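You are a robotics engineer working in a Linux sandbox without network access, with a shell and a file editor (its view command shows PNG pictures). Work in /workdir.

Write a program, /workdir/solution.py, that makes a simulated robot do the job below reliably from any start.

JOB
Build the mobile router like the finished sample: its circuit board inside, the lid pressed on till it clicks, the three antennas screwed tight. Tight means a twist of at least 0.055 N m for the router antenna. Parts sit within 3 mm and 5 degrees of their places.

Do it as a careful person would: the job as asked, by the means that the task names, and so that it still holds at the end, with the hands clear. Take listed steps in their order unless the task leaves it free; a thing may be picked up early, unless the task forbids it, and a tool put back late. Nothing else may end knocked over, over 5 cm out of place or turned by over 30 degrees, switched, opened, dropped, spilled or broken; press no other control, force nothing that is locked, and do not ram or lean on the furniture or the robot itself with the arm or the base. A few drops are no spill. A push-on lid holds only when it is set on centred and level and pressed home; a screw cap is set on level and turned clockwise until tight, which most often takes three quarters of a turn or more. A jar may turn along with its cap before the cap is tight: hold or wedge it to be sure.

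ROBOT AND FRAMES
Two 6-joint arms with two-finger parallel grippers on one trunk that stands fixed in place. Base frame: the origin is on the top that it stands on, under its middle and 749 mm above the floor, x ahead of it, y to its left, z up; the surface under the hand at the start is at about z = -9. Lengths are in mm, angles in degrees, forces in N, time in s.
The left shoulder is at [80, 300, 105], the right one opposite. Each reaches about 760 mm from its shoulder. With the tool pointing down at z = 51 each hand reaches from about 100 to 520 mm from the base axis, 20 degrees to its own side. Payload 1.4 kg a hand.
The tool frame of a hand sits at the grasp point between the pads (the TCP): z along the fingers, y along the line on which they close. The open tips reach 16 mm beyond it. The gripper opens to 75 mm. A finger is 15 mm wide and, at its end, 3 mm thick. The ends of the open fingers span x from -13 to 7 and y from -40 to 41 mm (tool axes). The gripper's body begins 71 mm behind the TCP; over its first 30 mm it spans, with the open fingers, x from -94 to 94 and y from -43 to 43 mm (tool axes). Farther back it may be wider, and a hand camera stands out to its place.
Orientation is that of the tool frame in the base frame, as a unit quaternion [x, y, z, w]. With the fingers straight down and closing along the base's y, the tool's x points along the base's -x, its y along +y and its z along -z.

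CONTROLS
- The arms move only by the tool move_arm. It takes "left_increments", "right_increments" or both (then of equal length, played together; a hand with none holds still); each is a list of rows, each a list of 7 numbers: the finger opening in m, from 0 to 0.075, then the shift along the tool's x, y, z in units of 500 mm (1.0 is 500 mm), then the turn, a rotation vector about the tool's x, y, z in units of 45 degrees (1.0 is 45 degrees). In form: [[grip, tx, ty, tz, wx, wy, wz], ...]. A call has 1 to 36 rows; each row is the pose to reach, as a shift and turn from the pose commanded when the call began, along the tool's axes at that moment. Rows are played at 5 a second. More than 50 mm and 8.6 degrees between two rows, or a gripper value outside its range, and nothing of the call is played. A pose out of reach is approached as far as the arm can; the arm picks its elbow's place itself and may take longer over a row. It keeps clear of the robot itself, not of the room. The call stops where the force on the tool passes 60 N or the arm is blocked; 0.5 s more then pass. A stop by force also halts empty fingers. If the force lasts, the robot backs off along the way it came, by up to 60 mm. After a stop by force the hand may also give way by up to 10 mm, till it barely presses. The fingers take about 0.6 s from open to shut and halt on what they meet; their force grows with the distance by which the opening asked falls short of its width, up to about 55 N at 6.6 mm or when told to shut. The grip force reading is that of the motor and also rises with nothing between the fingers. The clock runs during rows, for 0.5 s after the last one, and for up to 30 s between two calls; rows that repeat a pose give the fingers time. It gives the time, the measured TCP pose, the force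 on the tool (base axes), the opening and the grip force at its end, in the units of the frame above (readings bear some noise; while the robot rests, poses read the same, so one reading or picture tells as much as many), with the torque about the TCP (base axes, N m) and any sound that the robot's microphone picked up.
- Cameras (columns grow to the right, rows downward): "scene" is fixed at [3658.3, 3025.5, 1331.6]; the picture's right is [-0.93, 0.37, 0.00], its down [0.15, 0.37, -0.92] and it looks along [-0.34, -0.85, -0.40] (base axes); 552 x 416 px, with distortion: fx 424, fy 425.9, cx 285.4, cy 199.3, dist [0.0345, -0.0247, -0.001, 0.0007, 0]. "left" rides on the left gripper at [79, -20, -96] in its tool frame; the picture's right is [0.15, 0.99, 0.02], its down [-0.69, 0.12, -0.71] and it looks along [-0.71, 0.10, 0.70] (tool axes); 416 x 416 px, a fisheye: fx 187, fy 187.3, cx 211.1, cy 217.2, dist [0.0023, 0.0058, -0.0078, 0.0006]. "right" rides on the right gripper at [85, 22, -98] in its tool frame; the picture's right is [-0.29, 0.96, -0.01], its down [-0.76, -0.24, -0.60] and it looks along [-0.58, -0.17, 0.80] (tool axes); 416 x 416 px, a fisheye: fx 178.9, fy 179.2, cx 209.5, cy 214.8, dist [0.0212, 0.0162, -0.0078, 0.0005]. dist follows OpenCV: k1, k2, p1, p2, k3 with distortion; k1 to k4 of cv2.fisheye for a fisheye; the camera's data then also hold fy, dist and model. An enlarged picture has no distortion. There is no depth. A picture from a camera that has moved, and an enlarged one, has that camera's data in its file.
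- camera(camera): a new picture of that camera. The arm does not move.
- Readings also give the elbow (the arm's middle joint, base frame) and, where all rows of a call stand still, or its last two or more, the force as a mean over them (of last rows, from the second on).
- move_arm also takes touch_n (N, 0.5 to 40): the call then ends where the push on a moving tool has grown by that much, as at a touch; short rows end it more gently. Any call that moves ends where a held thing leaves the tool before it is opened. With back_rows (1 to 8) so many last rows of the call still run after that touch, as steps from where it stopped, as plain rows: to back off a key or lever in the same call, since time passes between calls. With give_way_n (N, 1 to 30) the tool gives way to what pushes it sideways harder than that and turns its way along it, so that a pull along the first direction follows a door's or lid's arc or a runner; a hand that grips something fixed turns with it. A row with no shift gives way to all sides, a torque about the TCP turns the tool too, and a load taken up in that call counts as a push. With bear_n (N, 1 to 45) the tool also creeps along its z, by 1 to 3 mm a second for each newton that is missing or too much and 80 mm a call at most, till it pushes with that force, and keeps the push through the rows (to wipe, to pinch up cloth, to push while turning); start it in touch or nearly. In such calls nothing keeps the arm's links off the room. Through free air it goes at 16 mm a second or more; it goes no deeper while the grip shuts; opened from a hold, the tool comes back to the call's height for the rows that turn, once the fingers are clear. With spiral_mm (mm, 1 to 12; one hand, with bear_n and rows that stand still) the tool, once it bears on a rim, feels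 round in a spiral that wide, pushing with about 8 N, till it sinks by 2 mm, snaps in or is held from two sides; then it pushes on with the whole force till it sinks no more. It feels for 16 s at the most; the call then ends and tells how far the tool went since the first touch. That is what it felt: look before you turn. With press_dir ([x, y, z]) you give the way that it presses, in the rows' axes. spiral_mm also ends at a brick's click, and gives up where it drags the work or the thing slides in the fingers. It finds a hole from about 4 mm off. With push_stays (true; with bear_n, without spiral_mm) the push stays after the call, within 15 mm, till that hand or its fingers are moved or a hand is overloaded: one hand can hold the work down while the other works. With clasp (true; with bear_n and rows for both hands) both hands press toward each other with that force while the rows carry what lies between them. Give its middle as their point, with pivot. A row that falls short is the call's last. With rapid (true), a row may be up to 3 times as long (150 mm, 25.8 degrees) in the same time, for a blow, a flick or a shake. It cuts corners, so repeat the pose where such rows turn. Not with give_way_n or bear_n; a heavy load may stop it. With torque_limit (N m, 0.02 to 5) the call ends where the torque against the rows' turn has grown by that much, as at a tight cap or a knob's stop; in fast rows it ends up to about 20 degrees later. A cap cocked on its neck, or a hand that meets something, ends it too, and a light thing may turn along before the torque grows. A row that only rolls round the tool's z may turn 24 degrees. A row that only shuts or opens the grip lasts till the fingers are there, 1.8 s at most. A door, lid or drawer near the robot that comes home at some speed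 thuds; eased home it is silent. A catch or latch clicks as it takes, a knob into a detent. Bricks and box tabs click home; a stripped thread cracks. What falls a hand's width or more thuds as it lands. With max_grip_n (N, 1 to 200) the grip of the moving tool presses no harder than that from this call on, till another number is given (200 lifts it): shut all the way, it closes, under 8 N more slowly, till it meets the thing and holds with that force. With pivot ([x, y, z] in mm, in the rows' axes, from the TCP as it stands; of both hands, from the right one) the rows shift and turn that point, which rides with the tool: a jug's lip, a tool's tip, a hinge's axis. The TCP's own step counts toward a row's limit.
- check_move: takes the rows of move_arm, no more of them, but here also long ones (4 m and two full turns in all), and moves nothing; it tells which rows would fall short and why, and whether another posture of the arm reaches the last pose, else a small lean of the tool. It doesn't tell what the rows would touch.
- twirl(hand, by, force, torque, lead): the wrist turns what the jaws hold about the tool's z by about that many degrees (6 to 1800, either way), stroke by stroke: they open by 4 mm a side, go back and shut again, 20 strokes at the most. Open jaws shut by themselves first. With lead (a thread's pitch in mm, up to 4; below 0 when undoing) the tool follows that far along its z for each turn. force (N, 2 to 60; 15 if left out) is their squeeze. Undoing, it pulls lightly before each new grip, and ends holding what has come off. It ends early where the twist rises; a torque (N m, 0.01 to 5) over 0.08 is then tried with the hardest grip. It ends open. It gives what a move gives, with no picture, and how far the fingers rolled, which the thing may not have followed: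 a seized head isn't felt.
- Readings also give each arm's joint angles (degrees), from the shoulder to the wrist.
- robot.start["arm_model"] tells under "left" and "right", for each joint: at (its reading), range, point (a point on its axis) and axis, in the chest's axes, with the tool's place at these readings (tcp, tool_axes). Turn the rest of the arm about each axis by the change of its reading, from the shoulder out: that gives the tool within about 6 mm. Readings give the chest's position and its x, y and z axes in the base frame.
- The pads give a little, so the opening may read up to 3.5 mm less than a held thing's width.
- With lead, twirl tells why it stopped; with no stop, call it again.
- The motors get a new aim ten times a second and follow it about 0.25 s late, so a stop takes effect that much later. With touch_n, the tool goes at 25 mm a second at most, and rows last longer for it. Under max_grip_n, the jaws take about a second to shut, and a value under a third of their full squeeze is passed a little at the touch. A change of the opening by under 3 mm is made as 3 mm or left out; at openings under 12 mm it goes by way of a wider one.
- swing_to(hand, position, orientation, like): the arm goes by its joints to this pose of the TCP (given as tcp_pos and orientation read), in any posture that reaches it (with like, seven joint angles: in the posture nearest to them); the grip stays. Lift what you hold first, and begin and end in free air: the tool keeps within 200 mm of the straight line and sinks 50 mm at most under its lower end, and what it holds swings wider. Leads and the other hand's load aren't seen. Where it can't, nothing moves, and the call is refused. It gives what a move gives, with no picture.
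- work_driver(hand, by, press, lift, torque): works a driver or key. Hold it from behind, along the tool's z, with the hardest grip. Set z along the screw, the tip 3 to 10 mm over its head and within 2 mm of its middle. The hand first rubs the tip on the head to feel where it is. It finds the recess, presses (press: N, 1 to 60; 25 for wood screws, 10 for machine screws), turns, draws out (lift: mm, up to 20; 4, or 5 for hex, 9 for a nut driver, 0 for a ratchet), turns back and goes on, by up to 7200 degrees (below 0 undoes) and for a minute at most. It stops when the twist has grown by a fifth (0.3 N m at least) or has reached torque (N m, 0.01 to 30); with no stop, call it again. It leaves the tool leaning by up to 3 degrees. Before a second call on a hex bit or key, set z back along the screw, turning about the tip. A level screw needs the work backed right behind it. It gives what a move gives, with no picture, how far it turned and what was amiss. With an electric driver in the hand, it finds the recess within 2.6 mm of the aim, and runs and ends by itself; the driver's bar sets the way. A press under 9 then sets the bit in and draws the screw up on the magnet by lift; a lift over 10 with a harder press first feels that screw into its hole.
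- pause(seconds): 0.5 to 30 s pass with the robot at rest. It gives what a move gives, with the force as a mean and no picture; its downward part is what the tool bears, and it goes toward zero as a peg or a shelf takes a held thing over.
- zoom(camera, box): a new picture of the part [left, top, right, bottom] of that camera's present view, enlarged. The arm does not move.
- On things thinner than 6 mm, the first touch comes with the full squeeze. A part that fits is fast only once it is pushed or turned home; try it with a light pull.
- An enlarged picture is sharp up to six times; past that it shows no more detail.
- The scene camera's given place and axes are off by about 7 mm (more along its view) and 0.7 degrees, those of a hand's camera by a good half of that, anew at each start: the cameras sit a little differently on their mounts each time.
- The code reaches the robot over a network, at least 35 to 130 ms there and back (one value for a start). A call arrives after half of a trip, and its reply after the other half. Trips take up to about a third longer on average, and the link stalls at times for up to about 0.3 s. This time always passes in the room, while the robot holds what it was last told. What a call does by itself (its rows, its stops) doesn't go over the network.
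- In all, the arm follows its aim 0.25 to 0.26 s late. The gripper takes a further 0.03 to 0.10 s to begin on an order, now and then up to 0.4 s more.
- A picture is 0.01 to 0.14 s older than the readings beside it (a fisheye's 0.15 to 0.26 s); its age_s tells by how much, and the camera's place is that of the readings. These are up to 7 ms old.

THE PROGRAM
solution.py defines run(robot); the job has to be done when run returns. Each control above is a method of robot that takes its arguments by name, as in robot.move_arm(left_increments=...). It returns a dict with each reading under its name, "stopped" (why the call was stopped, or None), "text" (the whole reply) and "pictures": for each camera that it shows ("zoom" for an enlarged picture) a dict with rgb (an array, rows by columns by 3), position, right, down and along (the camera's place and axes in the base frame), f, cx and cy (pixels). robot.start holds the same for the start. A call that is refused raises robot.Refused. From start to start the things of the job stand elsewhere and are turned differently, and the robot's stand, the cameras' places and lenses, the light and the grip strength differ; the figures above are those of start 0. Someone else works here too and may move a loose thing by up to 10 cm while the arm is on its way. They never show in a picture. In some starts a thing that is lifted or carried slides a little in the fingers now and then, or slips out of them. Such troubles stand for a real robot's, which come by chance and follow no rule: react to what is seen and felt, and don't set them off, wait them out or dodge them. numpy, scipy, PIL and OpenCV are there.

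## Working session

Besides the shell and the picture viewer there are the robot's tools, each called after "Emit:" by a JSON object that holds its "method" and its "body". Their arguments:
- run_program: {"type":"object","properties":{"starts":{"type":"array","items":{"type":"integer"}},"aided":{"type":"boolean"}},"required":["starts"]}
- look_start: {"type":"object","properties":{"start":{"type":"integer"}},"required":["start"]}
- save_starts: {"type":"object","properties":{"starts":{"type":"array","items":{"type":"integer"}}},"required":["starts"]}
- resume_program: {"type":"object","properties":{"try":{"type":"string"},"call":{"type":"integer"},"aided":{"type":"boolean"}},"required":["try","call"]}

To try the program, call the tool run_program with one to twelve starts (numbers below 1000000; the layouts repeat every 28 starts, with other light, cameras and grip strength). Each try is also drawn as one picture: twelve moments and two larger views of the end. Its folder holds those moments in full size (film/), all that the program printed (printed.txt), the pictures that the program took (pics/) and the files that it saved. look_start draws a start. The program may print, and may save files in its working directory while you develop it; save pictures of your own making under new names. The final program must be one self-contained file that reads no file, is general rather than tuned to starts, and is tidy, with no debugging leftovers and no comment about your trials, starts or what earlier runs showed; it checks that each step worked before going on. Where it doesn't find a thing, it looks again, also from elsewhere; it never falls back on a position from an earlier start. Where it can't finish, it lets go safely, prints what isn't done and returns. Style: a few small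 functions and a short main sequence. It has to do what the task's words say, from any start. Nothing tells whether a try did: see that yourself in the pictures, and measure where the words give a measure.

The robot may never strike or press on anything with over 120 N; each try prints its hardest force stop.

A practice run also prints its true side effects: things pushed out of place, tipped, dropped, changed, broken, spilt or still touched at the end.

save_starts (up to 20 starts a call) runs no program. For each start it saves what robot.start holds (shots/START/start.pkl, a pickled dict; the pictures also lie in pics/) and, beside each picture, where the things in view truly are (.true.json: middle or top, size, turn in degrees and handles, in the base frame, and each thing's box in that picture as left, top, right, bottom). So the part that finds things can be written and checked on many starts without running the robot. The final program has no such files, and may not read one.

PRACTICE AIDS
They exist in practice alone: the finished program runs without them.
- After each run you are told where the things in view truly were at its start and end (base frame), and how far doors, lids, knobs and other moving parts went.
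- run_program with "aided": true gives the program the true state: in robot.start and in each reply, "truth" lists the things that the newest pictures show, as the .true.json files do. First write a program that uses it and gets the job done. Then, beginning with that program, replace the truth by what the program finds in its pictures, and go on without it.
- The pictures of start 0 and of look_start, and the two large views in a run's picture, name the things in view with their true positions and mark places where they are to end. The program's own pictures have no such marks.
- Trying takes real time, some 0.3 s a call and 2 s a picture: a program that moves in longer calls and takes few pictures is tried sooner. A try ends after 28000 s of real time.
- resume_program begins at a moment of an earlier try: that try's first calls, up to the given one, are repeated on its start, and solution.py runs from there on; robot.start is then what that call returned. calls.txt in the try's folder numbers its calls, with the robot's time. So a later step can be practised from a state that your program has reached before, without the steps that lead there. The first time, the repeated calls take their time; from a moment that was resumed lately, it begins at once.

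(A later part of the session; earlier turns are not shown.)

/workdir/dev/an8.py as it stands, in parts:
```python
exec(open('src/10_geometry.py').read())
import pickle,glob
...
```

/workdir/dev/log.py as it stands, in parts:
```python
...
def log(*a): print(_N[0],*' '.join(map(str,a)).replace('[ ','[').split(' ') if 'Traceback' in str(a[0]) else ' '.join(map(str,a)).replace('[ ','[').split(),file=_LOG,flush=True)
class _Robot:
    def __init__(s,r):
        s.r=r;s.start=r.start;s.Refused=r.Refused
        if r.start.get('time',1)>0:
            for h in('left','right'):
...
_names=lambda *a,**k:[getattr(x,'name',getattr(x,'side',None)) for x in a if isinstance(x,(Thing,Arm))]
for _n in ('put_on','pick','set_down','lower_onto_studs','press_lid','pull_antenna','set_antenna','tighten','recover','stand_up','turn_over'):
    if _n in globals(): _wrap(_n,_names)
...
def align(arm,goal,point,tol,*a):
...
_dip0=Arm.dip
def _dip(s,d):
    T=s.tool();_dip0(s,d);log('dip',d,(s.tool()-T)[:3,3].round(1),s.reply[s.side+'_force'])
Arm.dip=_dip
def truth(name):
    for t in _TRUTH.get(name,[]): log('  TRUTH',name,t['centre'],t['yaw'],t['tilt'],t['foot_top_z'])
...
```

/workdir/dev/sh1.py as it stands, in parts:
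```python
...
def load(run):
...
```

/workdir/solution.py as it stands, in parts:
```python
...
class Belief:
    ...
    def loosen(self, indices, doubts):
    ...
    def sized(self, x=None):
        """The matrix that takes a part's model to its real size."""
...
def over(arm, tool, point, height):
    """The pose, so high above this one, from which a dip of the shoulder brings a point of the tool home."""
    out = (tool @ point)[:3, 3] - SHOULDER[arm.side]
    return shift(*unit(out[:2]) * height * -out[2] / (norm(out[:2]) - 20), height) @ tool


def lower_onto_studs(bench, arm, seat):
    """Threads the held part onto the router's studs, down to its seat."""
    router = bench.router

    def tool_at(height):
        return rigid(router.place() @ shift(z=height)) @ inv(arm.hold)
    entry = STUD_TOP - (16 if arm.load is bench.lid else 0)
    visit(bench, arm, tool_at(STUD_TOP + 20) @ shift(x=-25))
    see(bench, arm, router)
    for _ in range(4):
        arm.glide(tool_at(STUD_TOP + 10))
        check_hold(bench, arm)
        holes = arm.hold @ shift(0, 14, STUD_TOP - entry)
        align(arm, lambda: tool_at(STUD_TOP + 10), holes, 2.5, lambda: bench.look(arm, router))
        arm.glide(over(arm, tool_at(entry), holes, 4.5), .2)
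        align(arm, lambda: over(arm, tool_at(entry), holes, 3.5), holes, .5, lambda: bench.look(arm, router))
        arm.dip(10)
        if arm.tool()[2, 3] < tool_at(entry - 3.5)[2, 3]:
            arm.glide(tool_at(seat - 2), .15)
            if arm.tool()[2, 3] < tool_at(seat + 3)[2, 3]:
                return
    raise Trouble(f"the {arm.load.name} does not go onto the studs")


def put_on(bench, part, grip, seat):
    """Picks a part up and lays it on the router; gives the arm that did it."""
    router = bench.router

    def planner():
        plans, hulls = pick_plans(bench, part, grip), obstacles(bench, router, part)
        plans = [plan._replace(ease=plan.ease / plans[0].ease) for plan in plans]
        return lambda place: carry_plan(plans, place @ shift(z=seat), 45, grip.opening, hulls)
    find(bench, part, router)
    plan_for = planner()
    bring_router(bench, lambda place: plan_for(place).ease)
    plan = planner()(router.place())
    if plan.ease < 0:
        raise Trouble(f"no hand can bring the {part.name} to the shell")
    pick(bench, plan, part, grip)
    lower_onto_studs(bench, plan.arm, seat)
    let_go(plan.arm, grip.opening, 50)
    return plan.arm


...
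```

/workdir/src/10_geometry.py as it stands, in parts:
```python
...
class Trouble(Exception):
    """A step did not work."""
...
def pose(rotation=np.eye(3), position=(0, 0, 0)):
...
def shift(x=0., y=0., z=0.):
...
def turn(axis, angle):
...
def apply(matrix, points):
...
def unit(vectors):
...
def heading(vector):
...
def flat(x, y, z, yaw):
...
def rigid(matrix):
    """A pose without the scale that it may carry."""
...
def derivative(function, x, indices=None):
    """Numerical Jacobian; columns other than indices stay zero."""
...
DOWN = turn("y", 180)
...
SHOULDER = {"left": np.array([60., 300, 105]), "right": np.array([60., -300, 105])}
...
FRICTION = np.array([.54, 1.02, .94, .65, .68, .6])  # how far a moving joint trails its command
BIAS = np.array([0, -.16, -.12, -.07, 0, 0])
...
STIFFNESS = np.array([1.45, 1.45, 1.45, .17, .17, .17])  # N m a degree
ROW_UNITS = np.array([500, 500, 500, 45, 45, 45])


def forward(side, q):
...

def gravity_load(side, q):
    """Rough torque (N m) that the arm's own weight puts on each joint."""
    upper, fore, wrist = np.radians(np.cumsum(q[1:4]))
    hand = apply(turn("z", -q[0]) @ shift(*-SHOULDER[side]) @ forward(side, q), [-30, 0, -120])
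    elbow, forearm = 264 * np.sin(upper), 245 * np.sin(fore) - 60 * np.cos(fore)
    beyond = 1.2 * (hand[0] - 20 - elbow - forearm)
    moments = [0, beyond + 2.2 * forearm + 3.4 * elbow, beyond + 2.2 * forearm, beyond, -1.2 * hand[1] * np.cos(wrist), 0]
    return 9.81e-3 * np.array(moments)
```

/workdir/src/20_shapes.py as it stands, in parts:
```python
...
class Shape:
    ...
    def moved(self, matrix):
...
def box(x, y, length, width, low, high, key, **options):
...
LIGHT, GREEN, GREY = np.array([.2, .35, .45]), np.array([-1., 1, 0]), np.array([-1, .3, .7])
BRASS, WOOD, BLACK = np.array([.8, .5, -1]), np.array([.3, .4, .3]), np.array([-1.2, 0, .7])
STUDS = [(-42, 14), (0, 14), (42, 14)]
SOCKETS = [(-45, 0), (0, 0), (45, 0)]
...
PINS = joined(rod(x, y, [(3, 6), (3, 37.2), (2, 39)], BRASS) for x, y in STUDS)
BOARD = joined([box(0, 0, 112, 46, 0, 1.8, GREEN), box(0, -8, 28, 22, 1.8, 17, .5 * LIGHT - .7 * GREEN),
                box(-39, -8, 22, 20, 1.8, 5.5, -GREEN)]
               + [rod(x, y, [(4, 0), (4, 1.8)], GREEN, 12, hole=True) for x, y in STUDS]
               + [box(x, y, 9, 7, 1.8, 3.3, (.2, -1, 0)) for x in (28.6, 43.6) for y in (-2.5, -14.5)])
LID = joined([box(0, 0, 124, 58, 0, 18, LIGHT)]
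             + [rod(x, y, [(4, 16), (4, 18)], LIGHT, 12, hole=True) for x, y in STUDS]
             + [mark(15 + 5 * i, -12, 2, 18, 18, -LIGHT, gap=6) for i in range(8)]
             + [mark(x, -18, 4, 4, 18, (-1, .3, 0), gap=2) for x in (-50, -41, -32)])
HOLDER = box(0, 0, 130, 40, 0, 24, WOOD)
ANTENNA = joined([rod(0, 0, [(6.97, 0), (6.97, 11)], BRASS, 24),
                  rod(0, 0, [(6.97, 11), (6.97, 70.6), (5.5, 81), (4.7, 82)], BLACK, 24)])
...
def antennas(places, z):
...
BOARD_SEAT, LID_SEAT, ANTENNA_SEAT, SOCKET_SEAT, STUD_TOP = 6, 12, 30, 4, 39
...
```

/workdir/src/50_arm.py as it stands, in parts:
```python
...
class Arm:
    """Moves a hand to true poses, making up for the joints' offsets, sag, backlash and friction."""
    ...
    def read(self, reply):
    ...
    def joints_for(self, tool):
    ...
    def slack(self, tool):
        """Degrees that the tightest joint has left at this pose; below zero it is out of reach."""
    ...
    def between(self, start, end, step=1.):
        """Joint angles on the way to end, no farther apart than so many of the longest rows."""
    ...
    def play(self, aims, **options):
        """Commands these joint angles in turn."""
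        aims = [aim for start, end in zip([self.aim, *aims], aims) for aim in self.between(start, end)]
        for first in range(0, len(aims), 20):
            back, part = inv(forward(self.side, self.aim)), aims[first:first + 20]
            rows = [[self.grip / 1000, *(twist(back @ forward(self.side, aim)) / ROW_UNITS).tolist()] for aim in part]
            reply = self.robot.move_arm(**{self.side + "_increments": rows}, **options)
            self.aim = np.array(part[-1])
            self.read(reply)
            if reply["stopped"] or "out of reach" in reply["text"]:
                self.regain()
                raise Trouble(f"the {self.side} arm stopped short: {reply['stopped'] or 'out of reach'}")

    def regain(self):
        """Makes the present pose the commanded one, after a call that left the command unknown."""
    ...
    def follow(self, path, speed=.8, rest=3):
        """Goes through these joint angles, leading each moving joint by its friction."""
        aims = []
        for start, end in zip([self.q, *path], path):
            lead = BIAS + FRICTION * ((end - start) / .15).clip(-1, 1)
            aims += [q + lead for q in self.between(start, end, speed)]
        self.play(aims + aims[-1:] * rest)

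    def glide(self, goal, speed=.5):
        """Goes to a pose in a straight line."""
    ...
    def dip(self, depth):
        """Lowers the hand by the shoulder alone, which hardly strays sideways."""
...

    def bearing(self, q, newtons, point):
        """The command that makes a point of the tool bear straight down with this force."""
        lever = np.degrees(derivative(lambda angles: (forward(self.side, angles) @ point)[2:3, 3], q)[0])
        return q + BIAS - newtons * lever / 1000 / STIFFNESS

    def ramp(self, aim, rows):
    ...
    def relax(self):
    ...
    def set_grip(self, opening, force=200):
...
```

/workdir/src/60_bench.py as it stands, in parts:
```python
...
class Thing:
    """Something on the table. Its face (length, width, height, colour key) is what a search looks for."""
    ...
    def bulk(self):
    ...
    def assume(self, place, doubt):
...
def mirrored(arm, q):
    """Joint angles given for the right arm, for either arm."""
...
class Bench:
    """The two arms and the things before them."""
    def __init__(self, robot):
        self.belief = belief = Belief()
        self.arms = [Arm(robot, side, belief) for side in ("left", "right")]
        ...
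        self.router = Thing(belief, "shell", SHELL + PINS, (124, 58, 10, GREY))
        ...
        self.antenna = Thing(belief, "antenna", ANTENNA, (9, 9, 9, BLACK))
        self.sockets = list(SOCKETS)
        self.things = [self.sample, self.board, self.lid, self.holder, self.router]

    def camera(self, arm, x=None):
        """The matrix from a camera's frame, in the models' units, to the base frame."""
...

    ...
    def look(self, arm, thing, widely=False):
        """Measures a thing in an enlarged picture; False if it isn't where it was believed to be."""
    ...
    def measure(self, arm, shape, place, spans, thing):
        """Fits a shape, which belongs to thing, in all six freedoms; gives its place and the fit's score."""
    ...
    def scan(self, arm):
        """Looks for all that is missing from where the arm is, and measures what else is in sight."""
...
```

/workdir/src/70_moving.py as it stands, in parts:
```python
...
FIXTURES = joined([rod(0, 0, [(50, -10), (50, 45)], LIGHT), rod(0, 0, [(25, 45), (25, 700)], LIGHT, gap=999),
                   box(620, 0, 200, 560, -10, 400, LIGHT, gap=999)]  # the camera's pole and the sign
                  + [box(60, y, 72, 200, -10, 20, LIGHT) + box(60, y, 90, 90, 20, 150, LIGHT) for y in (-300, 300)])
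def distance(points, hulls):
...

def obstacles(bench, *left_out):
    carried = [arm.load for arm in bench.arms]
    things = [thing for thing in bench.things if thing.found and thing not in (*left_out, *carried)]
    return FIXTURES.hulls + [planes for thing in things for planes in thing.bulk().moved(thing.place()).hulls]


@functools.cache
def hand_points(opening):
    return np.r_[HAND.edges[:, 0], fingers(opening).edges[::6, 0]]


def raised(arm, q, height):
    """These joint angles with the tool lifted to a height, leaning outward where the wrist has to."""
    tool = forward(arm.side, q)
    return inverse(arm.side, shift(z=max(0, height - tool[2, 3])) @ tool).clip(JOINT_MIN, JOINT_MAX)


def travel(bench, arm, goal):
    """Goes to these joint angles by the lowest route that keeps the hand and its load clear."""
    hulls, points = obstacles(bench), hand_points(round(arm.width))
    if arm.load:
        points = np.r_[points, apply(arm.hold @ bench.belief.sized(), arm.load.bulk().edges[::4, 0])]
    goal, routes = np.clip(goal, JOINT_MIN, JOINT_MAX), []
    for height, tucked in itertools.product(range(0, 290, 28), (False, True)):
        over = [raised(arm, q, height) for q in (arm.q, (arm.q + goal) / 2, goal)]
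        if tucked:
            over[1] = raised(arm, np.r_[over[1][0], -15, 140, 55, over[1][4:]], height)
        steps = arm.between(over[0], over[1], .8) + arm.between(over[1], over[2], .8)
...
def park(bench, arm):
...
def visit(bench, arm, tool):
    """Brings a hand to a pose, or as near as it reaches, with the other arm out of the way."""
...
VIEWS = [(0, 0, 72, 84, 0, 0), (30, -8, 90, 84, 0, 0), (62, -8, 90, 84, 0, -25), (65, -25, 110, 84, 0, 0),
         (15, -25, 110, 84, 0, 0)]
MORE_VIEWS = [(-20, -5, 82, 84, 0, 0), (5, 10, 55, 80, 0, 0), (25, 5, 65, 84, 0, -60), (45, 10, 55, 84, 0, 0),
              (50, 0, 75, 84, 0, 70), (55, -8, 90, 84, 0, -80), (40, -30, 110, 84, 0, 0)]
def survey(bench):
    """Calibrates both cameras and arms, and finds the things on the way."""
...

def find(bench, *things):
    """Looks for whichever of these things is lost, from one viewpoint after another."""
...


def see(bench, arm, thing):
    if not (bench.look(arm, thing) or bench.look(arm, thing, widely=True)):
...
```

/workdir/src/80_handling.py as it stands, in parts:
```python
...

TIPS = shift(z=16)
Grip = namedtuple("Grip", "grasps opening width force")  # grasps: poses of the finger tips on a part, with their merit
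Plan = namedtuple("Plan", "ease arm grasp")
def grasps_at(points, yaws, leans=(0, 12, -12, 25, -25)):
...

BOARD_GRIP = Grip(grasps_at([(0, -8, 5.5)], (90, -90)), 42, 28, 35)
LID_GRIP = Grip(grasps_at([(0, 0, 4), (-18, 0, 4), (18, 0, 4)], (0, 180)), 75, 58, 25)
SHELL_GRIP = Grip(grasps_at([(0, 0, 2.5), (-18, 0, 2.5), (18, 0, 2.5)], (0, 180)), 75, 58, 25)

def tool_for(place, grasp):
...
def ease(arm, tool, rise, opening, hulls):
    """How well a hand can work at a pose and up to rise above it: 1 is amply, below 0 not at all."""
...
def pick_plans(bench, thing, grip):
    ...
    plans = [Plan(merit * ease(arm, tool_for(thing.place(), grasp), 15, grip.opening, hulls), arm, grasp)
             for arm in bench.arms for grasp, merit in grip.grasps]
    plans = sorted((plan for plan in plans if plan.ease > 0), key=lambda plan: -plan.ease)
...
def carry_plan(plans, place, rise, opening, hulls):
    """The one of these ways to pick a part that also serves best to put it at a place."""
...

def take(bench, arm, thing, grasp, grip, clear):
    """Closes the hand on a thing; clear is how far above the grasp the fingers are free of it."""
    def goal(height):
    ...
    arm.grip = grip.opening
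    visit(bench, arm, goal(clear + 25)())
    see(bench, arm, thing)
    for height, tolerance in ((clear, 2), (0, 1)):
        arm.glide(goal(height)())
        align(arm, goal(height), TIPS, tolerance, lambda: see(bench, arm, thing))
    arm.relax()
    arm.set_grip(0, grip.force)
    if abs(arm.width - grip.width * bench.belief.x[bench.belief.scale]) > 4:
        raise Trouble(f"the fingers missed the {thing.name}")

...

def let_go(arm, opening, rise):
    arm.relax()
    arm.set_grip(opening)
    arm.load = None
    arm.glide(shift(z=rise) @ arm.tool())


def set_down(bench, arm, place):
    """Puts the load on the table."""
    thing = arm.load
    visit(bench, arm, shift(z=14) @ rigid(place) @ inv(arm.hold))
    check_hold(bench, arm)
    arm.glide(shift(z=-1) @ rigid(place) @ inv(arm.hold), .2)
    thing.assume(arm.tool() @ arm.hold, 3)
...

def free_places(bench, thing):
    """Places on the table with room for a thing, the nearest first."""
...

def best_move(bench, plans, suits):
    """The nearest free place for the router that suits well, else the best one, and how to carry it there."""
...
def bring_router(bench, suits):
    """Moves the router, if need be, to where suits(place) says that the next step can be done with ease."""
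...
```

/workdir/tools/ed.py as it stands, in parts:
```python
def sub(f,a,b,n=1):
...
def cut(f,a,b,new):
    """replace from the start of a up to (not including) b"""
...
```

```bash
cd /workdir && cat > dev/t.py <<'E'
exec(open('dev/par.py').read())
import re
for run in ('026','027','028'):
    L=pickle.load(open(f'runs/{run}_start16/log.pkl','rb'));M={m['n']:m for m in L['mov']};R=[]
    for l in open(f'runs/{run}_start16/log.txt'):
        if ' turn ' in l:
            n=int(l.split()[0]);F=np.array(eval(re.search(r'F (\[.*?\])',l)[1]));T=np.array(eval(re.search(r'T (\[.*?\])',l)[1]));m=M[n];P=forward('left',m['q'])
            R.append(((m['aims'][-1]-m['q'])[5]*.17,T[2],-(T+np.cross(.044*P[:3,0],F))@P[:3,2]))
    R=np.array(R);k={'026':20,'027':30,'028':20}[run];print(run,R[:k].mean(0).round(3)*1000,R[:k].std(0)*1000,R[:k].max(0)*1000);print(np.corrcoef(R[:k].T));print((R[k:].T*1000).round())
E
python3 dev/t.py; for r in 018 020 027; do ls -l --time-style=full-iso runs/${r}_*/log.txt runs/${r}_*/calls.txt | cut -c28-; done
```

```text
026 [134.  56. -52.] [34.74 24.39 57.33] [202.84 120.    83.55]
[[ 1.   -0.61  0.3 ]
 [-0.61  1.    0.06]
 [ 0.3   0.06  1.  ]]
[]
027 [155.  42. -84.] [25.46 22.12 57.6 ] [225.68  80.    32.52]
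[[1.   0.   0.14]
 [0.   1.   0.04]
 [0.14 0.04 1.  ]]
[[258. 278. 309. 299. 315.]
 [ 90. 120. 160. 150. 190.]
 [ -2.  90.  70.  41.  55.]]
028 [120.  54. -67.] [38.1  30.4  67.18] [205.09 130.    53.28]
[[1.   0.04 0.35]
 [0.04 1.   0.41]
 [0.35 0.41 1.  ]]
[[298. 368. 365. 366. 426. 452. 498. 485.]
 [200. 270. 250. 310. 340. 370. 440. 430.]
 [105. 191. 145. 241. 254. 226. 294. 223.]]
74 1970-01-01 00:00:00.000000000 +0000 runs/018_start11/calls.txt
38 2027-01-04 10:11:25.653102725 +0000 runs/018_start11/log.txt
19 1970-01-01 00:00:00.000000000 +0000 runs/018_start16/calls.txt
73 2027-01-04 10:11:32.532279306 +0000 runs/018_start16/log.txt
44 1970-01-01 00:00:00.000000000 +0000 runs/018_start22/calls.txt
92 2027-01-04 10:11:07.476771436 +0000 runs/018_start22/log.txt
12 1970-01-01 00:00:00.000000000 +0000 runs/018_start23/calls.txt
42 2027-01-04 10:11:31.720112527 +0000 runs/018_start23/log.txt
38 1970-01-01 00:00:00.000000000 +0000 runs/018_start27/calls.txt
04 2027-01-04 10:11:43.311439111 +0000 runs/018_start27/log.txt
69 1970-01-01 00:00:00.000000000 +0000 runs/018_start5/calls.txt
07 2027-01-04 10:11:05.279273753 +0000 runs/018_start5/log.txt
44 1970-01-01 00:00:00.000000000 +0000 runs/020_start16/calls.txt
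05 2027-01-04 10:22:10.155382554 +0000 runs/020_start16/log.txt
886 1970-01-01 00:00:00.000000000 +0000 runs/027_start16/calls.txt
186 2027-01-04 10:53:12.595165784 +0000 runs/027_start16/log.txt
```

```bash
cd /workdir && python3 - <<'E'
exec(open('tools/ed.py').read())
f='src/50_arm.py'
sub(f,'''            if reply["stopped"] or "out of reach" in reply["text"]:
                self.regain()
                raise Trouble(f"the {self.side} arm stopped short: {reply['stopped'] or 'out of reach'}")
''','''            problem = reply["stopped"] or ("out of reach" in reply["text"] and "out of reach")
            if self.load and (self.width < 6 or "left the tool" in reply["text"]):
                problem, self.load = f"the {self.load.name} slipped out", None
            if problem:
                self.regain()
                raise Trouble(f"the {self.side} arm stopped: {problem}")
''')
sub(f,'''    def bearing(self, q, newtons, point):
        """The command that makes a point of the tool bear straight down with this force."""
        lever = np.degrees(derivative(lambda angles: (forward(self.side, angles) @ point)[2:3, 3], q)[0])
        return q + BIAS - newtons * lever / 1000 / STIFFNESS
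''','''    def bearing(self, q, newtons):
        """The command that makes the finger tips bear straight down with this force."""
        lever = np.degrees(derivative(lambda angles: (forward(self.side, angles) @ TIPS)[2:3, 3], q)[0])
        return q + BIAS - newtons * lever / 1000 / STIFFNESS

    def wind(self, tools, newtons):
        """Turns clockwise through these poses while bearing down; gives the twist (N m) that it then meets."""
        path = [self.joints_for(tool) for tool in tools]
        aims = [self.bearing(end, newtons) + friction(start, end) for start, end in zip(path, path[1:])]
        self.play(aims + aims[-1:])
        by_lag, by_reading = (self.aim - self.q)[5] * STIFFNESS[5], self.reply[self.side + "_ft_torque"][2]
        return (by_lag + by_reading) / 2 - IDLE_TWIST
''')
sub(f,'''            lead = BIAS + FRICTION * ((end - start) / .15).clip(-1, 1)
            aims += [q + lead for q in self.between(start, end, speed)]
''','''            aims += [q + BIAS + friction(start, end) for q in self.between(start, end, speed)]
''')
f='src/10_geometry.py'
sub(f,'''ROW_UNITS = np.array([500, 500, 500, 45, 45, 45])
''','''IDLE_TWIST = .09  # N m that a freely rolling wrist seems to meet
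ROW_UNITS = np.array([500, 500, 500, 45, 45, 45])
TIPS = shift(z=16)
''')
sub(f,'''def gravity_load(''','''def friction(start, end):
    return FRICTION * ((end - start) / .15).clip(-1, 1)


def gravity_load(''')
f='src/20_shapes.py'
sub(f,'''PALM = ''','''LYING = shift(-41, 0, 7) @ turn("y", 90)  # an antenna that has fallen over
PALM = ''')
f='src/60_bench.py'
sub(f,'''        self.sockets = list(SOCKETS)
''','''        self.stray = Thing(belief, "fallen antenna", ANTENNA.moved(LYING), (82, 14, 7, BLACK - LIGHT))
        self.sockets, self.studs = list(SOCKETS), []  # where antennas stand, in the holder and on the router
''')
sub(f,'''    def camera(self, arm, x=None):''','''    def carrier(self, thing):
        return next((arm for arm in self.arms if arm.load is thing), None)

    def camera(self, arm, x=None):''')
f='src/70_moving.py'
cut(f,'def obstacles','@functools','''def obstacles(bench, *left_out):
    things = [thing for thing in bench.things if thing.found and thing not in left_out]
    return FIXTURES.hulls + [planes for thing in things for planes in thing.bulk().moved(thing.place()).hulls]


''')
cut(f,'def find(','def see(','''def find_all(bench):
    """Looks for whatever is lost, from one viewpoint after another."""
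    for thing in [thing for thing in bench.things if not bench.carrier(thing)]:
        last_seen = thing.place()[:3, 3]
        views = [(arm, mirrored(arm, view)) for view in VIEWS + MORE_VIEWS for arm in bench.arms if not arm.load]
        views.sort(key=lambda view: norm(view[0].tool_at(view[1])[:2, 3] - last_seen[:2]))
        for arm, view in views:
            if thing.found:
                break
            visit(bench, arm, arm.tool_at(view))
            bench.scan(arm)
        if not thing.found:
            raise Trouble(f"the {thing.name} is nowhere to be seen")


''')
f='src/80_handling.py'
sub(f,'TIPS = shift(z=16)\n','')
sub(f,'for arm in bench.arms for grasp, merit in grip.grasps]','for arm in bench.arms if not arm.load for grasp, merit in grip.grasps]')
cut(f,'    arm.relax()\n    arm.set_grip(0, grip.force)','def let_go','''    close_on(bench, arm, grip)


def close_on(bench, arm, grip):
    arm.relax()
    arm.set_grip(0, grip.force)
    if abs(arm.width + 1 - grip.width * bench.belief.x[bench.belief.scale]) > 4:
        raise Trouble(f"the {arm.side} fingers missed")


def pick(bench, plan, thing, grip):
    arm = plan.arm
    take(bench, arm, thing, plan.grasp, grip)
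    arm.load, arm.hold, thing.found = thing, rigid(inv(arm.tool()) @ thing.place()), False
    arm.glide(shift(z=14) @ arm.tool())
    check_hold(bench, arm)


def measure_hold(bench, arm):
    """Measures how the load sits in the fingers, where it may have slid; False if that can't be made out."""
    for spans in ((4, 4, 3, 3, 3, 2), (12, 12, 12, 9, 9, 6)):
        place, score = bench.measure(arm, arm.load.shape, arm.tool() @ arm.hold @ bench.belief.sized(), spans, arm.load)
        if score > (.45 if arm.load in (bench.antenna, bench.stray) else .62):
            arm.hold = rigid(inv(arm.tool()) @ place)
            return True
    return False


def check_hold(bench, arm):
    if not measure_hold(bench, arm):
        raise Trouble(f"the {arm.load.name} sits askew in the fingers")


''')
sub(f,'''def take(bench, arm, thing, grasp, grip, clear):
    """Closes the hand on a thing; clear is how far above the grasp the fingers are free of it."""''','''def take(bench, arm, thing, grasp, grip):
    """Comes down on a thing, watching it all the way, and closes the hand."""''')
sub(f,'goal(clear + 25)','goal(grip.clear + 22)')
sub(f,'((clear, 2), (0, 1))','((grip.clear, 2), (0, 1))')
sub(f,'''Grip = namedtuple("Grip", "grasps opening width force")  # grasps: poses of the finger tips on a part, with their merit''','''# grasps: poses of the finger tips on a part, with their merit; clear: how far above those they are free of it
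Grip = namedtuple("Grip", "grasps opening width force clear")''')
sub(f,'(90, -90)), 42, 28, 35)','(90, -90)), 42, 28, 35, 17)')
sub(f,'(18, 0, 4)], (0, 180)), 75, 58, 25)','(18, 0, 4)], (0, 180)), 75, 58, 25, 22)')
sub(f,'(18, 0, 2.5)], (0, 180)), 75, 58, 25)','(18, 0, 2.5)], (0, 180)), 75, 58, 25, 34)')
sub(f,'''    arm.relax()
    arm.set_grip(opening)
    arm.load = None
''','''    arm.load = None
    arm.relax()
    arm.set_grip(opening)
''')
sub(f,'''inv(arm.hold))
    check_hold(bench, arm)
    arm.glide(shift(z=-1)''','''inv(arm.hold))
    measure_hold(bench, arm)
    arm.glide(shift(z=-1)''')
cut(f,'def free_places','def best_move','''@functools.cache
def footprint(length, width):
    return box(0, 0, length, width, 3, 4, LIGHT, gap=12).edges[:, 0]


def room(thing, place, hulls):
    return distance(apply(place, footprint(*thing.face[:2])), hulls)


def free_places(bench, thing):
    """Places on the table with room for a thing, the nearest first."""
    x, y, yaw = bench.belief.x[thing.state]
    table, hulls = bench.belief.x[bench.belief.table], obstacles(bench, thing)
    grid = np.array(list(itertools.product(range(160, 401, 24), range(-360, 450, 24), range(-180, 180, 30))))
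    for ahead, left, turned in grid[np.argsort(norm((grid - (x, y, 0)) * (1, 1, .6), axis=1))]:
        place = flat(ahead, left, table, yaw + turned) @ bench.belief.sized()
        if room(thing, place, hulls) > 22:
            yield place


''')
E
cat > src/90_job.py <<'E'


# ---------------------------------------------------------------- putting parts onto the studs

def over(arm, tool, point, height):
    """The pose, so high above this one, from which a dip of the shoulder brings a point of the tool home."""
    out = (tool @ point)[:3, 3] - SHOULDER[arm.side]
    return shift(*unit(out[:2]) * height * -out[2] / (norm(out[:2]) - 20), height) @ tool


def lower_onto_studs(bench, arm, spot, seat, mouth):
    """Threads the load onto the studs, at a spot on the router and down to the height of its seat.

    The mouth is the point of the part that the middle stud, or the only one, enters.
    """
    router, entry = bench.router, STUD_TOP - mouth[2]

    def tool_at(height):
        return rigid(router.place() @ spot @ shift(z=height)) @ inv(arm.hold)

    def above(height):
        return ((arm.tool() - tool_at(height)) @ arm.hold @ shift(*mouth))[2, 3]
    visit(bench, arm, tool_at(STUD_TOP + 20) @ shift(x=0 if arm.load is bench.antenna else -25))
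    see(bench, arm, router)
    check_hold(bench, arm)
    for aside in ((0, 0), (0, 0), (1.1, 0), (-1.1, 0), (0, 1.1), (0, -1.1)):
        point = arm.hold @ shift(*mouth)
        arm.glide(tool_at(STUD_TOP + 10))
        align(arm, lambda: tool_at(STUD_TOP + 10), point, 2.5, lambda: bench.look(arm, router))
        check_hold(bench, arm)
        arm.glide(over(arm, tool_at(entry), point, 4.5), .2)
        align(arm, lambda: over(arm, tool_at(entry) @ shift(*aside), point, 3.5), point, .5,
              lambda: bench.look(arm, router))
        arm.dip(above(entry - 7.5))
        if above(entry) < -3.3:
            arm.glide(tool_at(seat - 2), .15)
            bench.belief.loosen(router.state, 2)
            if measure_hold(bench, arm) and above(seat) < 3.3:
                return
        bench.belief.loosen(router.state, .5)
    raise Trouble(f"the {arm.load.name} does not go onto the studs")


def put_on(bench, part, grip, seat, mouth):
    """Picks a part up and lays it on the router, which is first brought within reach; gives the arm that did it."""
    router = bench.router

    def planner():
        plans, hulls = pick_plans(bench, part, grip), obstacles(bench, router, part)
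        plans = [plan._replace(ease=plan.ease / plans[0].ease) for plan in plans]
        return lambda place: carry_plan(plans, place @ shift(z=seat), 45, grip.opening, hulls)
    plan_for = planner()
    bring_router(bench, lambda place: plan_for(place).ease)
    plan = planner()(router.place())
    if plan.ease < 0:
        raise Trouble(f"no hand can bring the {part.name} to the shell")
    pick(bench, plan, part, grip)
    lower_onto_studs(bench, plan.arm, pose(), seat, mouth)
    bench.things.remove(part)
    let_go(plan.arm, grip.opening, 50)
    return plan.arm


# ---------------------------------------------------------------- the board and the lid

def insert_board(bench):
    router = bench.router
    arm = put_on(bench, bench.board, BOARD_GRIP, BOARD_SEAT, (0, 14, 0))
    bench.look(arm, router)
    place, _ = bench.measure(arm, BOARD, router.place() @ shift(z=BOARD_SEAT), (2, 2, 0, 0, 0, 1), bench.board)
    router.shape += BOARD.moved(inv(router.place()) @ place)


def lay_lid_on(bench):
    arm = put_on(bench, bench.lid, LID_GRIP, LID_SEAT + 1.5, (0, 14, 16))
    bench.router.shape, bench.router.face = PINS + LID.moved(shift(z=LID_SEAT)), (124, 58, 26, LIGHT)


def press_lid(bench):
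    """Presses on the lid's middle with shut fingers, harder and harder until it is heard to click."""
    router = bench.router
    _, arm, grasp = pick_plans(bench, router, PRESS)[0]

    def goal(height):
        return shift(z=height) @ tool_for(router.place(), grasp)
    arm.grip = 0
    visit(bench, arm, goal(30))
    arm.glide(goal(7))
    align(arm, lambda: goal(7), TIPS, 2, lambda: see(bench, arm, router))
    arm.glide(goal(0), .2)
    touching = arm.q
    for newtons in range(12, 76, 6):
        if bench.clicked() or arm.reply[arm.side + "_force"][2] > 49:
            break
        arm.ramp(arm.bearing(touching, newtons), 2)
    arm.ramp(touching, 5)
    arm.glide(goal(40))
    bench.belief.loosen(router.state, 2)
    if not bench.clicked():
        raise Trouble("the lid has not clicked")
E
cat > src/92_antennas.py <<'E'


# ---------------------------------------------------------------- the antennas

def twirl_grasp(stud, angle):
    return shift(*stud, ANTENNA_SEAT + 61) @ turn("z", angle) @ DOWN


def longest_stroke(arm, place, stud):
    """The longest clockwise run of angles at which an arm can hold the antenna on a stud."""
    tools = [tool_for(place, twirl_grasp(stud, angle)) for angle in range(0, -360, -5)]
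    reached = "".join("+" if arm.slack(tool) > 3 else " " for tool in tools) * 2
    stretch = max(reached.split(" "), key=len)
    return -5 * (reached.index(stretch) + np.arange(len(stretch)))


def make_room_to_screw(bench):
    """Brings the router to where the arm nearer to the holder has its whole roll over every stud."""
    arm = min(bench.arms, key=lambda arm: norm(bench.holder.place()[:3, 3] - SHOULDER[arm.side]))
    hulls = obstacles(bench, bench.router)

    def suits(place):
        outward = heading(place[:3, 3] - SHOULDER[arm.side]) - heading(place[:, 0])
        tools = [tool_for(place, twirl_grasp(stud, outward + roll)) for stud in STUDS[::2] for roll in (-85, 0, 85)]
        return min(room(bench.router, place, hulls) / 40, *(ease(arm, tool, 12, 30, hulls) for tool in tools))
    bring_router(bench, suits)


def pull_antenna(bench, arm):
    """Draws the antenna that is easiest to get at out of the holder."""
    holder, options = bench.holder, []
    for socket in bench.sockets:
        rest = HOLDER + antennas(set(bench.sockets) - {socket}, SOCKET_SEAT)
        hulls, seat = obstacles(bench, holder) + rest.moved(holder.place()).hulls, shift(*socket, SOCKET_SEAT)
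        for grasp, merit in ANTENNA_GRIP.grasps:
            tool = tool_for(holder.place() @ seat, grasp)
            worth = merit * ease(arm, tool, 45, ANTENNA_GRIP.opening, hulls) - abs(arm.joints_for(tool)[5]) / 1000
            options.append((worth, socket, seat, grasp, rest))
    _, socket, seat, grasp, rest = max(options, key=lambda option: option[0])
    take(bench, arm, holder, seat @ grasp, ANTENNA_GRIP)
    bench.sockets.remove(socket)
    holder.shape = rest
    arm.load, arm.hold = bench.antenna, rigid(inv(arm.tool()) @ holder.place() @ seat)
    arm.glide(shift(z=32) @ arm.tool(), .2)
    bench.belief.loosen(holder.state, 2)


def pick_up_stray(bench):
    plan = pick_plans(bench, bench.stray, STRAY_GRIP)[0]
    pick(bench, plan, bench.stray, STRAY_GRIP)
    bench.things.remove(bench.stray)
    plan.arm.load, plan.arm.hold = bench.antenna, rigid(plan.arm.hold @ bench.belief.sized() @ LYING)


def set_antenna(bench):
    """Stands the next antenna on the next stud."""
    router = bench.router
    if bench.stray in bench.things:
        pick_up_stray(bench)
    elif not bench.carrier(bench.antenna):
        pull_antenna(bench, min(bench.arms, key=lambda arm: norm(bench.holder.place()[:3, 3] - SHOULDER[arm.side])))
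    arm, hulls = bench.carrier(bench.antenna), obstacles(bench)
    free = [stud for stud in STUDS if stud not in bench.studs]
    stud = max(free, key=lambda stud: norm(apply(router.place(), (*stud, 0)) - SHOULDER[arm.side]))

    def worth(spot):
        tool = rigid(router.place() @ spot @ shift(z=ANTENNA_SEAT)) @ inv(arm.hold)
        return ease(arm, tool, 30, ANTENNA_GRIP.opening, hulls) - abs(arm.joints_for(tool)[5]) / 1000
    spot = max((flat(*stud, 0, angle) for angle in range(0, 360, 15)), key=worth)
    lower_onto_studs(bench, arm, spot, ANTENNA_SEAT + 2.5, (0, 0, 0))
    bench.studs.append(stud)
    router.shape += antennas([stud], ANTENNA_SEAT)
    let_go(arm, ANTENNA_GRIP.opening, 36)


def stroke(bench, arm, stud, angles):
    """Turns the gripped antenna through these angles; True once it is tight.

    The hand bears down meanwhile, so that the router stays put up to well over the twist that is asked.
    """
    place = bench.router.place()
    offset = shift(*(inv(tool_for(place, twirl_grasp(stud, angles[0]))) @ arm.tool())[:3, 3] * [1, 0, 1])

    def wind(start, by, newtons):
        steps = np.linspace(start, start - by, int(by / 5) + 2)
        return arm.wind([tool_for(place, twirl_grasp(stud, angle)) @ offset for angle in steps], newtons)
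    angle = angles[0]
    while angle - 17 >= angles[-1]:
        resisted, angle = wind(angle, 14, 11) > TIGHT, angle - 14
        if resisted:
            twists, angle = [wind(angle - 3 * i, 3, 17) for i in range(2)], angle - 6
            if min(twists) > 1.8 * TIGHT:
                bench.router.assume(place @ shift(*stud) @ turn("z", -10) @ inv(shift(*stud)), 8)
                return True
    return False


def tighten(bench):
    """Screws the newest antenna down, stroke by stroke."""
    router, stud = bench.router, bench.studs[-1]
    arm = max(bench.arms, key=lambda arm: min(len(longest_stroke(arm, router.place(), stud)), 36))
    angles = longest_stroke(arm, router.place(), stud)
    if len(angles) < 6:
        raise Trouble("no hand can turn the antenna where it stands")
    grasp = twirl_grasp(stud, angles[0])
    take(bench, arm, router, grasp, ANTENNA_GRIP)
    for _ in range(400 // len(angles)):
        if stroke(bench, arm, stud, angles):
            let_go(arm, ANTENNA_GRIP.opening, 40)
            router.found = bench.look(arm, router)
            return
        arm.relax()
        arm.set_grip(ANTENNA_GRIP.opening)
        bench.belief.loosen(router.state, 2)
        see(bench, arm, router)
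        arm.follow([arm.joints_for(tool_for(router.place(), twirl_grasp(stud, angle))) for angle in angles[-3::-1]])
        align(arm, lambda: tool_for(router.place(), grasp), TIPS, 1.5, lambda: see(bench, arm, router))
        close_on(bench, arm, ANTENNA_GRIP)
    raise Trouble("the antenna turns without getting tight")
E
cat > src/95_main.py <<'E'


# ---------------------------------------------------------------- when a step goes wrong

def put_aside(bench, arm):
    """Sets the load down at the nearest free place."""
    thing, hulls = arm.load, obstacles(bench)
    thing.assume(arm.tool() @ arm.hold, 3)
    places = (place for place in free_places(bench, thing) if ease(arm, rigid(place) @ inv(arm.hold), 30, 75, hulls) > .5)
    set_down(bench, arm, next(places, thing.place()))


def stands_at(bench, thing, place):
    """Whether an antenna stands at this place on a thing."""
    point = apply(thing.place(), place)
    arm = min(bench.arms, key=lambda arm: norm(point - SHOULDER[arm.side]))
    visit(bench, arm, flat(*point[:2], 170, heading(point - SHOULDER[arm.side])) @ DOWN @ shift(x=-30))
    see(bench, arm, thing)
    return bench.measure(arm, ANTENNA, thing.place() @ shift(*place), (1, 1, 1, 1, 1, 0), bench.antenna)[1] > .45


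def trace_antenna(bench):
    """Finds out where an antenna has got to: back into the holder, onto a stud or onto the table."""
    for thing, places, taken, seat in ((bench.holder, SOCKETS, bench.sockets, SOCKET_SEAT),
                                       (bench.router, STUDS, bench.studs, ANTENNA_SEAT)):
        for place in places:
            if place not in taken and stands_at(bench, thing, (*place, seat)):
                taken.append(place)
                thing.shape += antennas([place], seat)
                return
    bench.stray.assume(bench.holder.place(), 50)
    bench.things.append(bench.stray)


def recover(bench):
    """Gets the hands clear, finds what has moved or fallen, and puts down what is better gripped anew."""
    for arm in bench.arms:
        if not arm.load:
            arm.set_grip(min(75, arm.width + 16 * (arm.grip == 0)))
        arm.follow([raised(arm, arm.q, height) for height in range(20, 181, 20)])
        bench.scan(arm)
    find_all(bench)
    for arm in bench.arms:
        if arm.load in bench.things:
            put_aside(bench, arm)
    if len(bench.sockets + bench.studs) < 3 and not bench.carrier(bench.antenna) and bench.stray not in bench.things:
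        trace_antenna(bench)


def attempt(robot, bench, step):
    """Does a step, recovering and trying again if need be; tells whether it worked."""
    for count in range(6):
        try:
            if count:
                recover(bench)
            find_all(bench)
            step(bench)
            return True
        except (Trouble, robot.Refused) as problem:
            print(f"{step.__name__}: {problem}")
    return False


def withdraw(robot, bench):
    for arm in bench.arms:
        try:
            if arm.load:
                put_aside(bench, arm)
            let_go(arm, min(75, arm.width + 16), 10)
            park(bench, arm)
        except (Trouble, robot.Refused) as problem:
            print(f"withdraw: {problem}")


# ---------------------------------------------------------------- the job

def run(robot):
    bench = Bench(robot)
    survey(bench)
    steps = [insert_board, lay_lid_on, press_lid, make_room_to_screw] + [set_antenna, tighten] * 3
    while steps and attempt(robot, bench, steps[0]):
        steps.pop(0)
    withdraw(robot, bench)
    print("Not done: " + ", ".join(step.__name__ for step in steps) if steps else "The router is built.")
E
python3 - <<'E'
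exec(open('/workdir/tools/ed.py').read())
f='src/80_handling.py'
sub(f,'''75, 58, 25, 34)
''','''75, 58, 25, 34)
PRESS = Grip(grasps_at([(0, -3, ANTENNA_SEAT)], (0, 180, 90, -30, 30, 150, 210), (0, 12, -12)), 0, 0, 0, 0)
ANTENNA_GRIP = Grip(grasps_at([(0, 0, 56)], range(0, 360, 30), (0, 15, -15)), 30, 14, 30, 34)
STRAY_GRIP = Grip(grasps_at([(10, 0, 3.5)], [0], (32, 20)) + grasps_at([(10, 0, 3.5)], [180], (-32, -20)), 30, 14, 30, 18)
''')
sub('src/60_bench.py','''    def camera(self, arm, x=None):''','''    def clicked(self):
        return any(sound in arm.heard for arm in self.arms for sound in ("snap", "click"))

    def camera(self, arm, x=None):''')
sub('src/90_job.py','''def lay_lid_on(bench):
    arm = put_on(''','''def lay_lid_on(bench):
    for arm in bench.arms:
        arm.heard = ""
    put_on(''')
f='dev/log.py'
sub(f,"('put_on','pick','set_down','lower_onto_studs','press_lid','pull_antenna','set_antenna','tighten','recover','stand_up','turn_over')","('insert_board','lay_lid_on','pick','set_down','lower_onto_studs','press_lid','make_room_to_screw','pull_antenna','set_antenna','tighten','recover','trace_antenna','put_aside','withdraw')")
sub(f,"def truth(name):","""_wind0=Arm.wind;_TW=[]
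def _wind(s,t,n):
    r=_wind0(s,t,n);_TW.append(round(r*100));return r
Arm.wind=_wind
_stroke0=stroke
def stroke(*a):
    _TW.clear();r=_stroke0(*a);log('stroke',a[1].side[0],r,*_TW);return r
_ramp0=Arm.ramp
def _ramp(s,aim,rows):
    _ramp0(s,aim,rows)
    if rows==2: log('press',s.reply[s.side+'_force'],s.tool()[:3,3].round(1))
Arm.ramp=_ramp
def truth(name):""")
sub(f,"T=s.tool();_dip0(s,d);log('dip',d,(s.tool()-T)[:3,3].round(1)","T=s.tool();_dip0(s,d);log(f'dip {d:.1f}',((s.tool()-T)@s.hold)[:3,3].round(1)")
E
cat > tools/mk.sh <<'E'
cd /workdir; cat src/*.py $@ dev/log.py > solution.py; python3 -m py_compile solution.py
E
sh tools/mk.sh
```

```text
(no output)
```

Emit:
{"method": "run_program", "body": {"starts": [5,16,22,23]}}

```text
start 5: the program ran to its end; ended at 262 s after 255 calls; force stops 0; side effects: mr antenna2 is still touched; picture: runs/029_start5/film.png
truly, at the start (base frame, mm): router bottom shell middle [269.0, 72.0, 16.0], turned -166.0 degrees; router circuit board middle [166.0, -30.0, 5.0], turned -98.0 degrees; router lid middle [303.0, -87.0, 6.0], turned 105.0 degrees
truly, at the end (base frame, mm): router bottom shell middle [266.0, 72.0, 16.0], turned -166.0 degrees; router circuit board middle [265.0, 72.0, 11.0], turned -166.0 degrees; router lid middle [266.0, 72.0, 17.0], turned -165.0 degrees; router antenna middle [89.0, 149.0, 40.0], turned -2.0 degrees; router antenna middle [80.0, 107.0, 40.0], turned -115.0 degrees; router antenna middle [308.0, 69.0, 68.0], turned -67.0 degrees; antenna holder middle [80.0, 107.0, 8.0], turned -102.0 degrees
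CRASH NameError("name 'TIGHT' is not defined")

start 16: the program ran to its end; ended at 308 s after 272 calls; force stops 0; side effects: mr antenna2 is still touched; picture: runs/029_start16/film.png
truly, at the start (base frame, mm): router bottom shell middle [194.0, -105.0, 15.0], turned 107.0 degrees; router circuit board middle [382.0, -285.0, 4.0], turned -85.0 degrees; router lid middle [373.0, -23.0, 5.0], turned -114.0 degrees; router antenna middle [142.0, 175.0, 40.0], turned 134.0 degrees; router antenna middle [167.0, 138.0, 40.0], turned 34.0 degrees; router antenna middle [191.0, 102.0, 40.0], turned 61.0 degrees; antenna holder middle [167.0, 138.0, 8.0], turned -56.0 degrees
truly, at the end (base frame, mm): router bottom shell middle [183.0, -75.0, 15.0], turned 16.0 degrees; router circuit board middle [184.0, -75.0, 10.0], turned 16.0 degrees; router lid middle [183.0, -75.0, 17.0], turned 15.0 degrees; router antenna middle [142.0, 175.0, 40.0], turned 134.0 degrees; router antenna middle [167.0, 138.0, 40.0], turned 34.0 degrees; router antenna middle [219.0, -51.0, 68.0], turned -26.0 degrees; antenna holder middle [167.0, 138.0, 8.0], turned -56.0 degrees
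CRASH NameError("name 'TIGHT' is not defined")

start 22: the program ran to its end; ended at 702 s after 638 calls; force stops 0; side effects: none; picture: runs/029_start22/film.png
truly, at the start (base frame, mm): router bottom shell middle [271.0, 78.0, 12.0], turned 19.0 degrees; router lid middle [336.0, -178.0, 2.0], turned 23.0 degrees; antenna holder middle [158.0, 100.0, 4.0], turned -95.0 degrees
truly, at the end (base frame, mm): router bottom shell middle [198.0, 341.0, 12.0], turned 74.0 degrees; router circuit board middle [197.0, 340.0, 7.0], turned 74.0 degrees; router lid middle [198.0, 341.0, 13.0], turned 74.0 degrees; router antenna middle [196.0, 383.0, 65.0], turned -45.0 degrees; antenna holder middle [158.0, 100.0, 4.0], turned -95.0 degrees
g: the lid does not go onto the studs
g: the lid does not go onto the studs
g: the antenna sits askew in the fingers
g: the shell is not where it was
g: the shell is nowhere to be seen
g: the shell is nowhere to be seen
g: the shell is nowhere to be seen
g: the shell is nowhere to be seen
withdraw: the antenna is not where it was
Not done: g, g, g, g, g, g

start 23: the program ran to its end; ended at 283 s after 275 calls; force stops 0; side effects: mr antenna2 is still touched; picture: runs/029_start23/film.png
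truly, at the start (base frame, mm): router bottom shell middle [300.0, -11.0, 15.0], turned -125.0 degrees; router circuit board middle [219.0, -224.0, 4.0], turned -73.0 degrees; router lid middle [327.0, -269.0, 4.0], turned -78.0 degrees; router antenna middle [249.0, 232.0, 40.0], turned -34.0 degrees; router antenna middle [246.0, 187.0, 40.0], turned 134.0 degrees; router antenna middle [242.0, 142.0, 40.0], turned 67.0 degrees; antenna holder middle [246.0, 187.0, 7.0], turned -94.0 degrees
truly, at the end (base frame, mm): router bottom shell middle [222.0, 31.0, 15.0], turned -154.0 degrees; router circuit board middle [223.0, 31.0, 10.0], turned -154.0 degrees; router lid middle [222.0, 31.0, 16.0], turned -154.0 degrees; router antenna middle [249.0, 232.0, 40.0], turned -34.0 degrees; router antenna middle [246.0, 187.0, 40.0], turned 134.0 degrees; router antenna middle [266.0, 37.0, 69.0], turned -36.0 degrees; antenna holder middle [246.0, 187.0, 7.0], turned -94.0 degrees
g: the board is not where it was
CRASH NameError("name 'TIGHT' is not defined")
```

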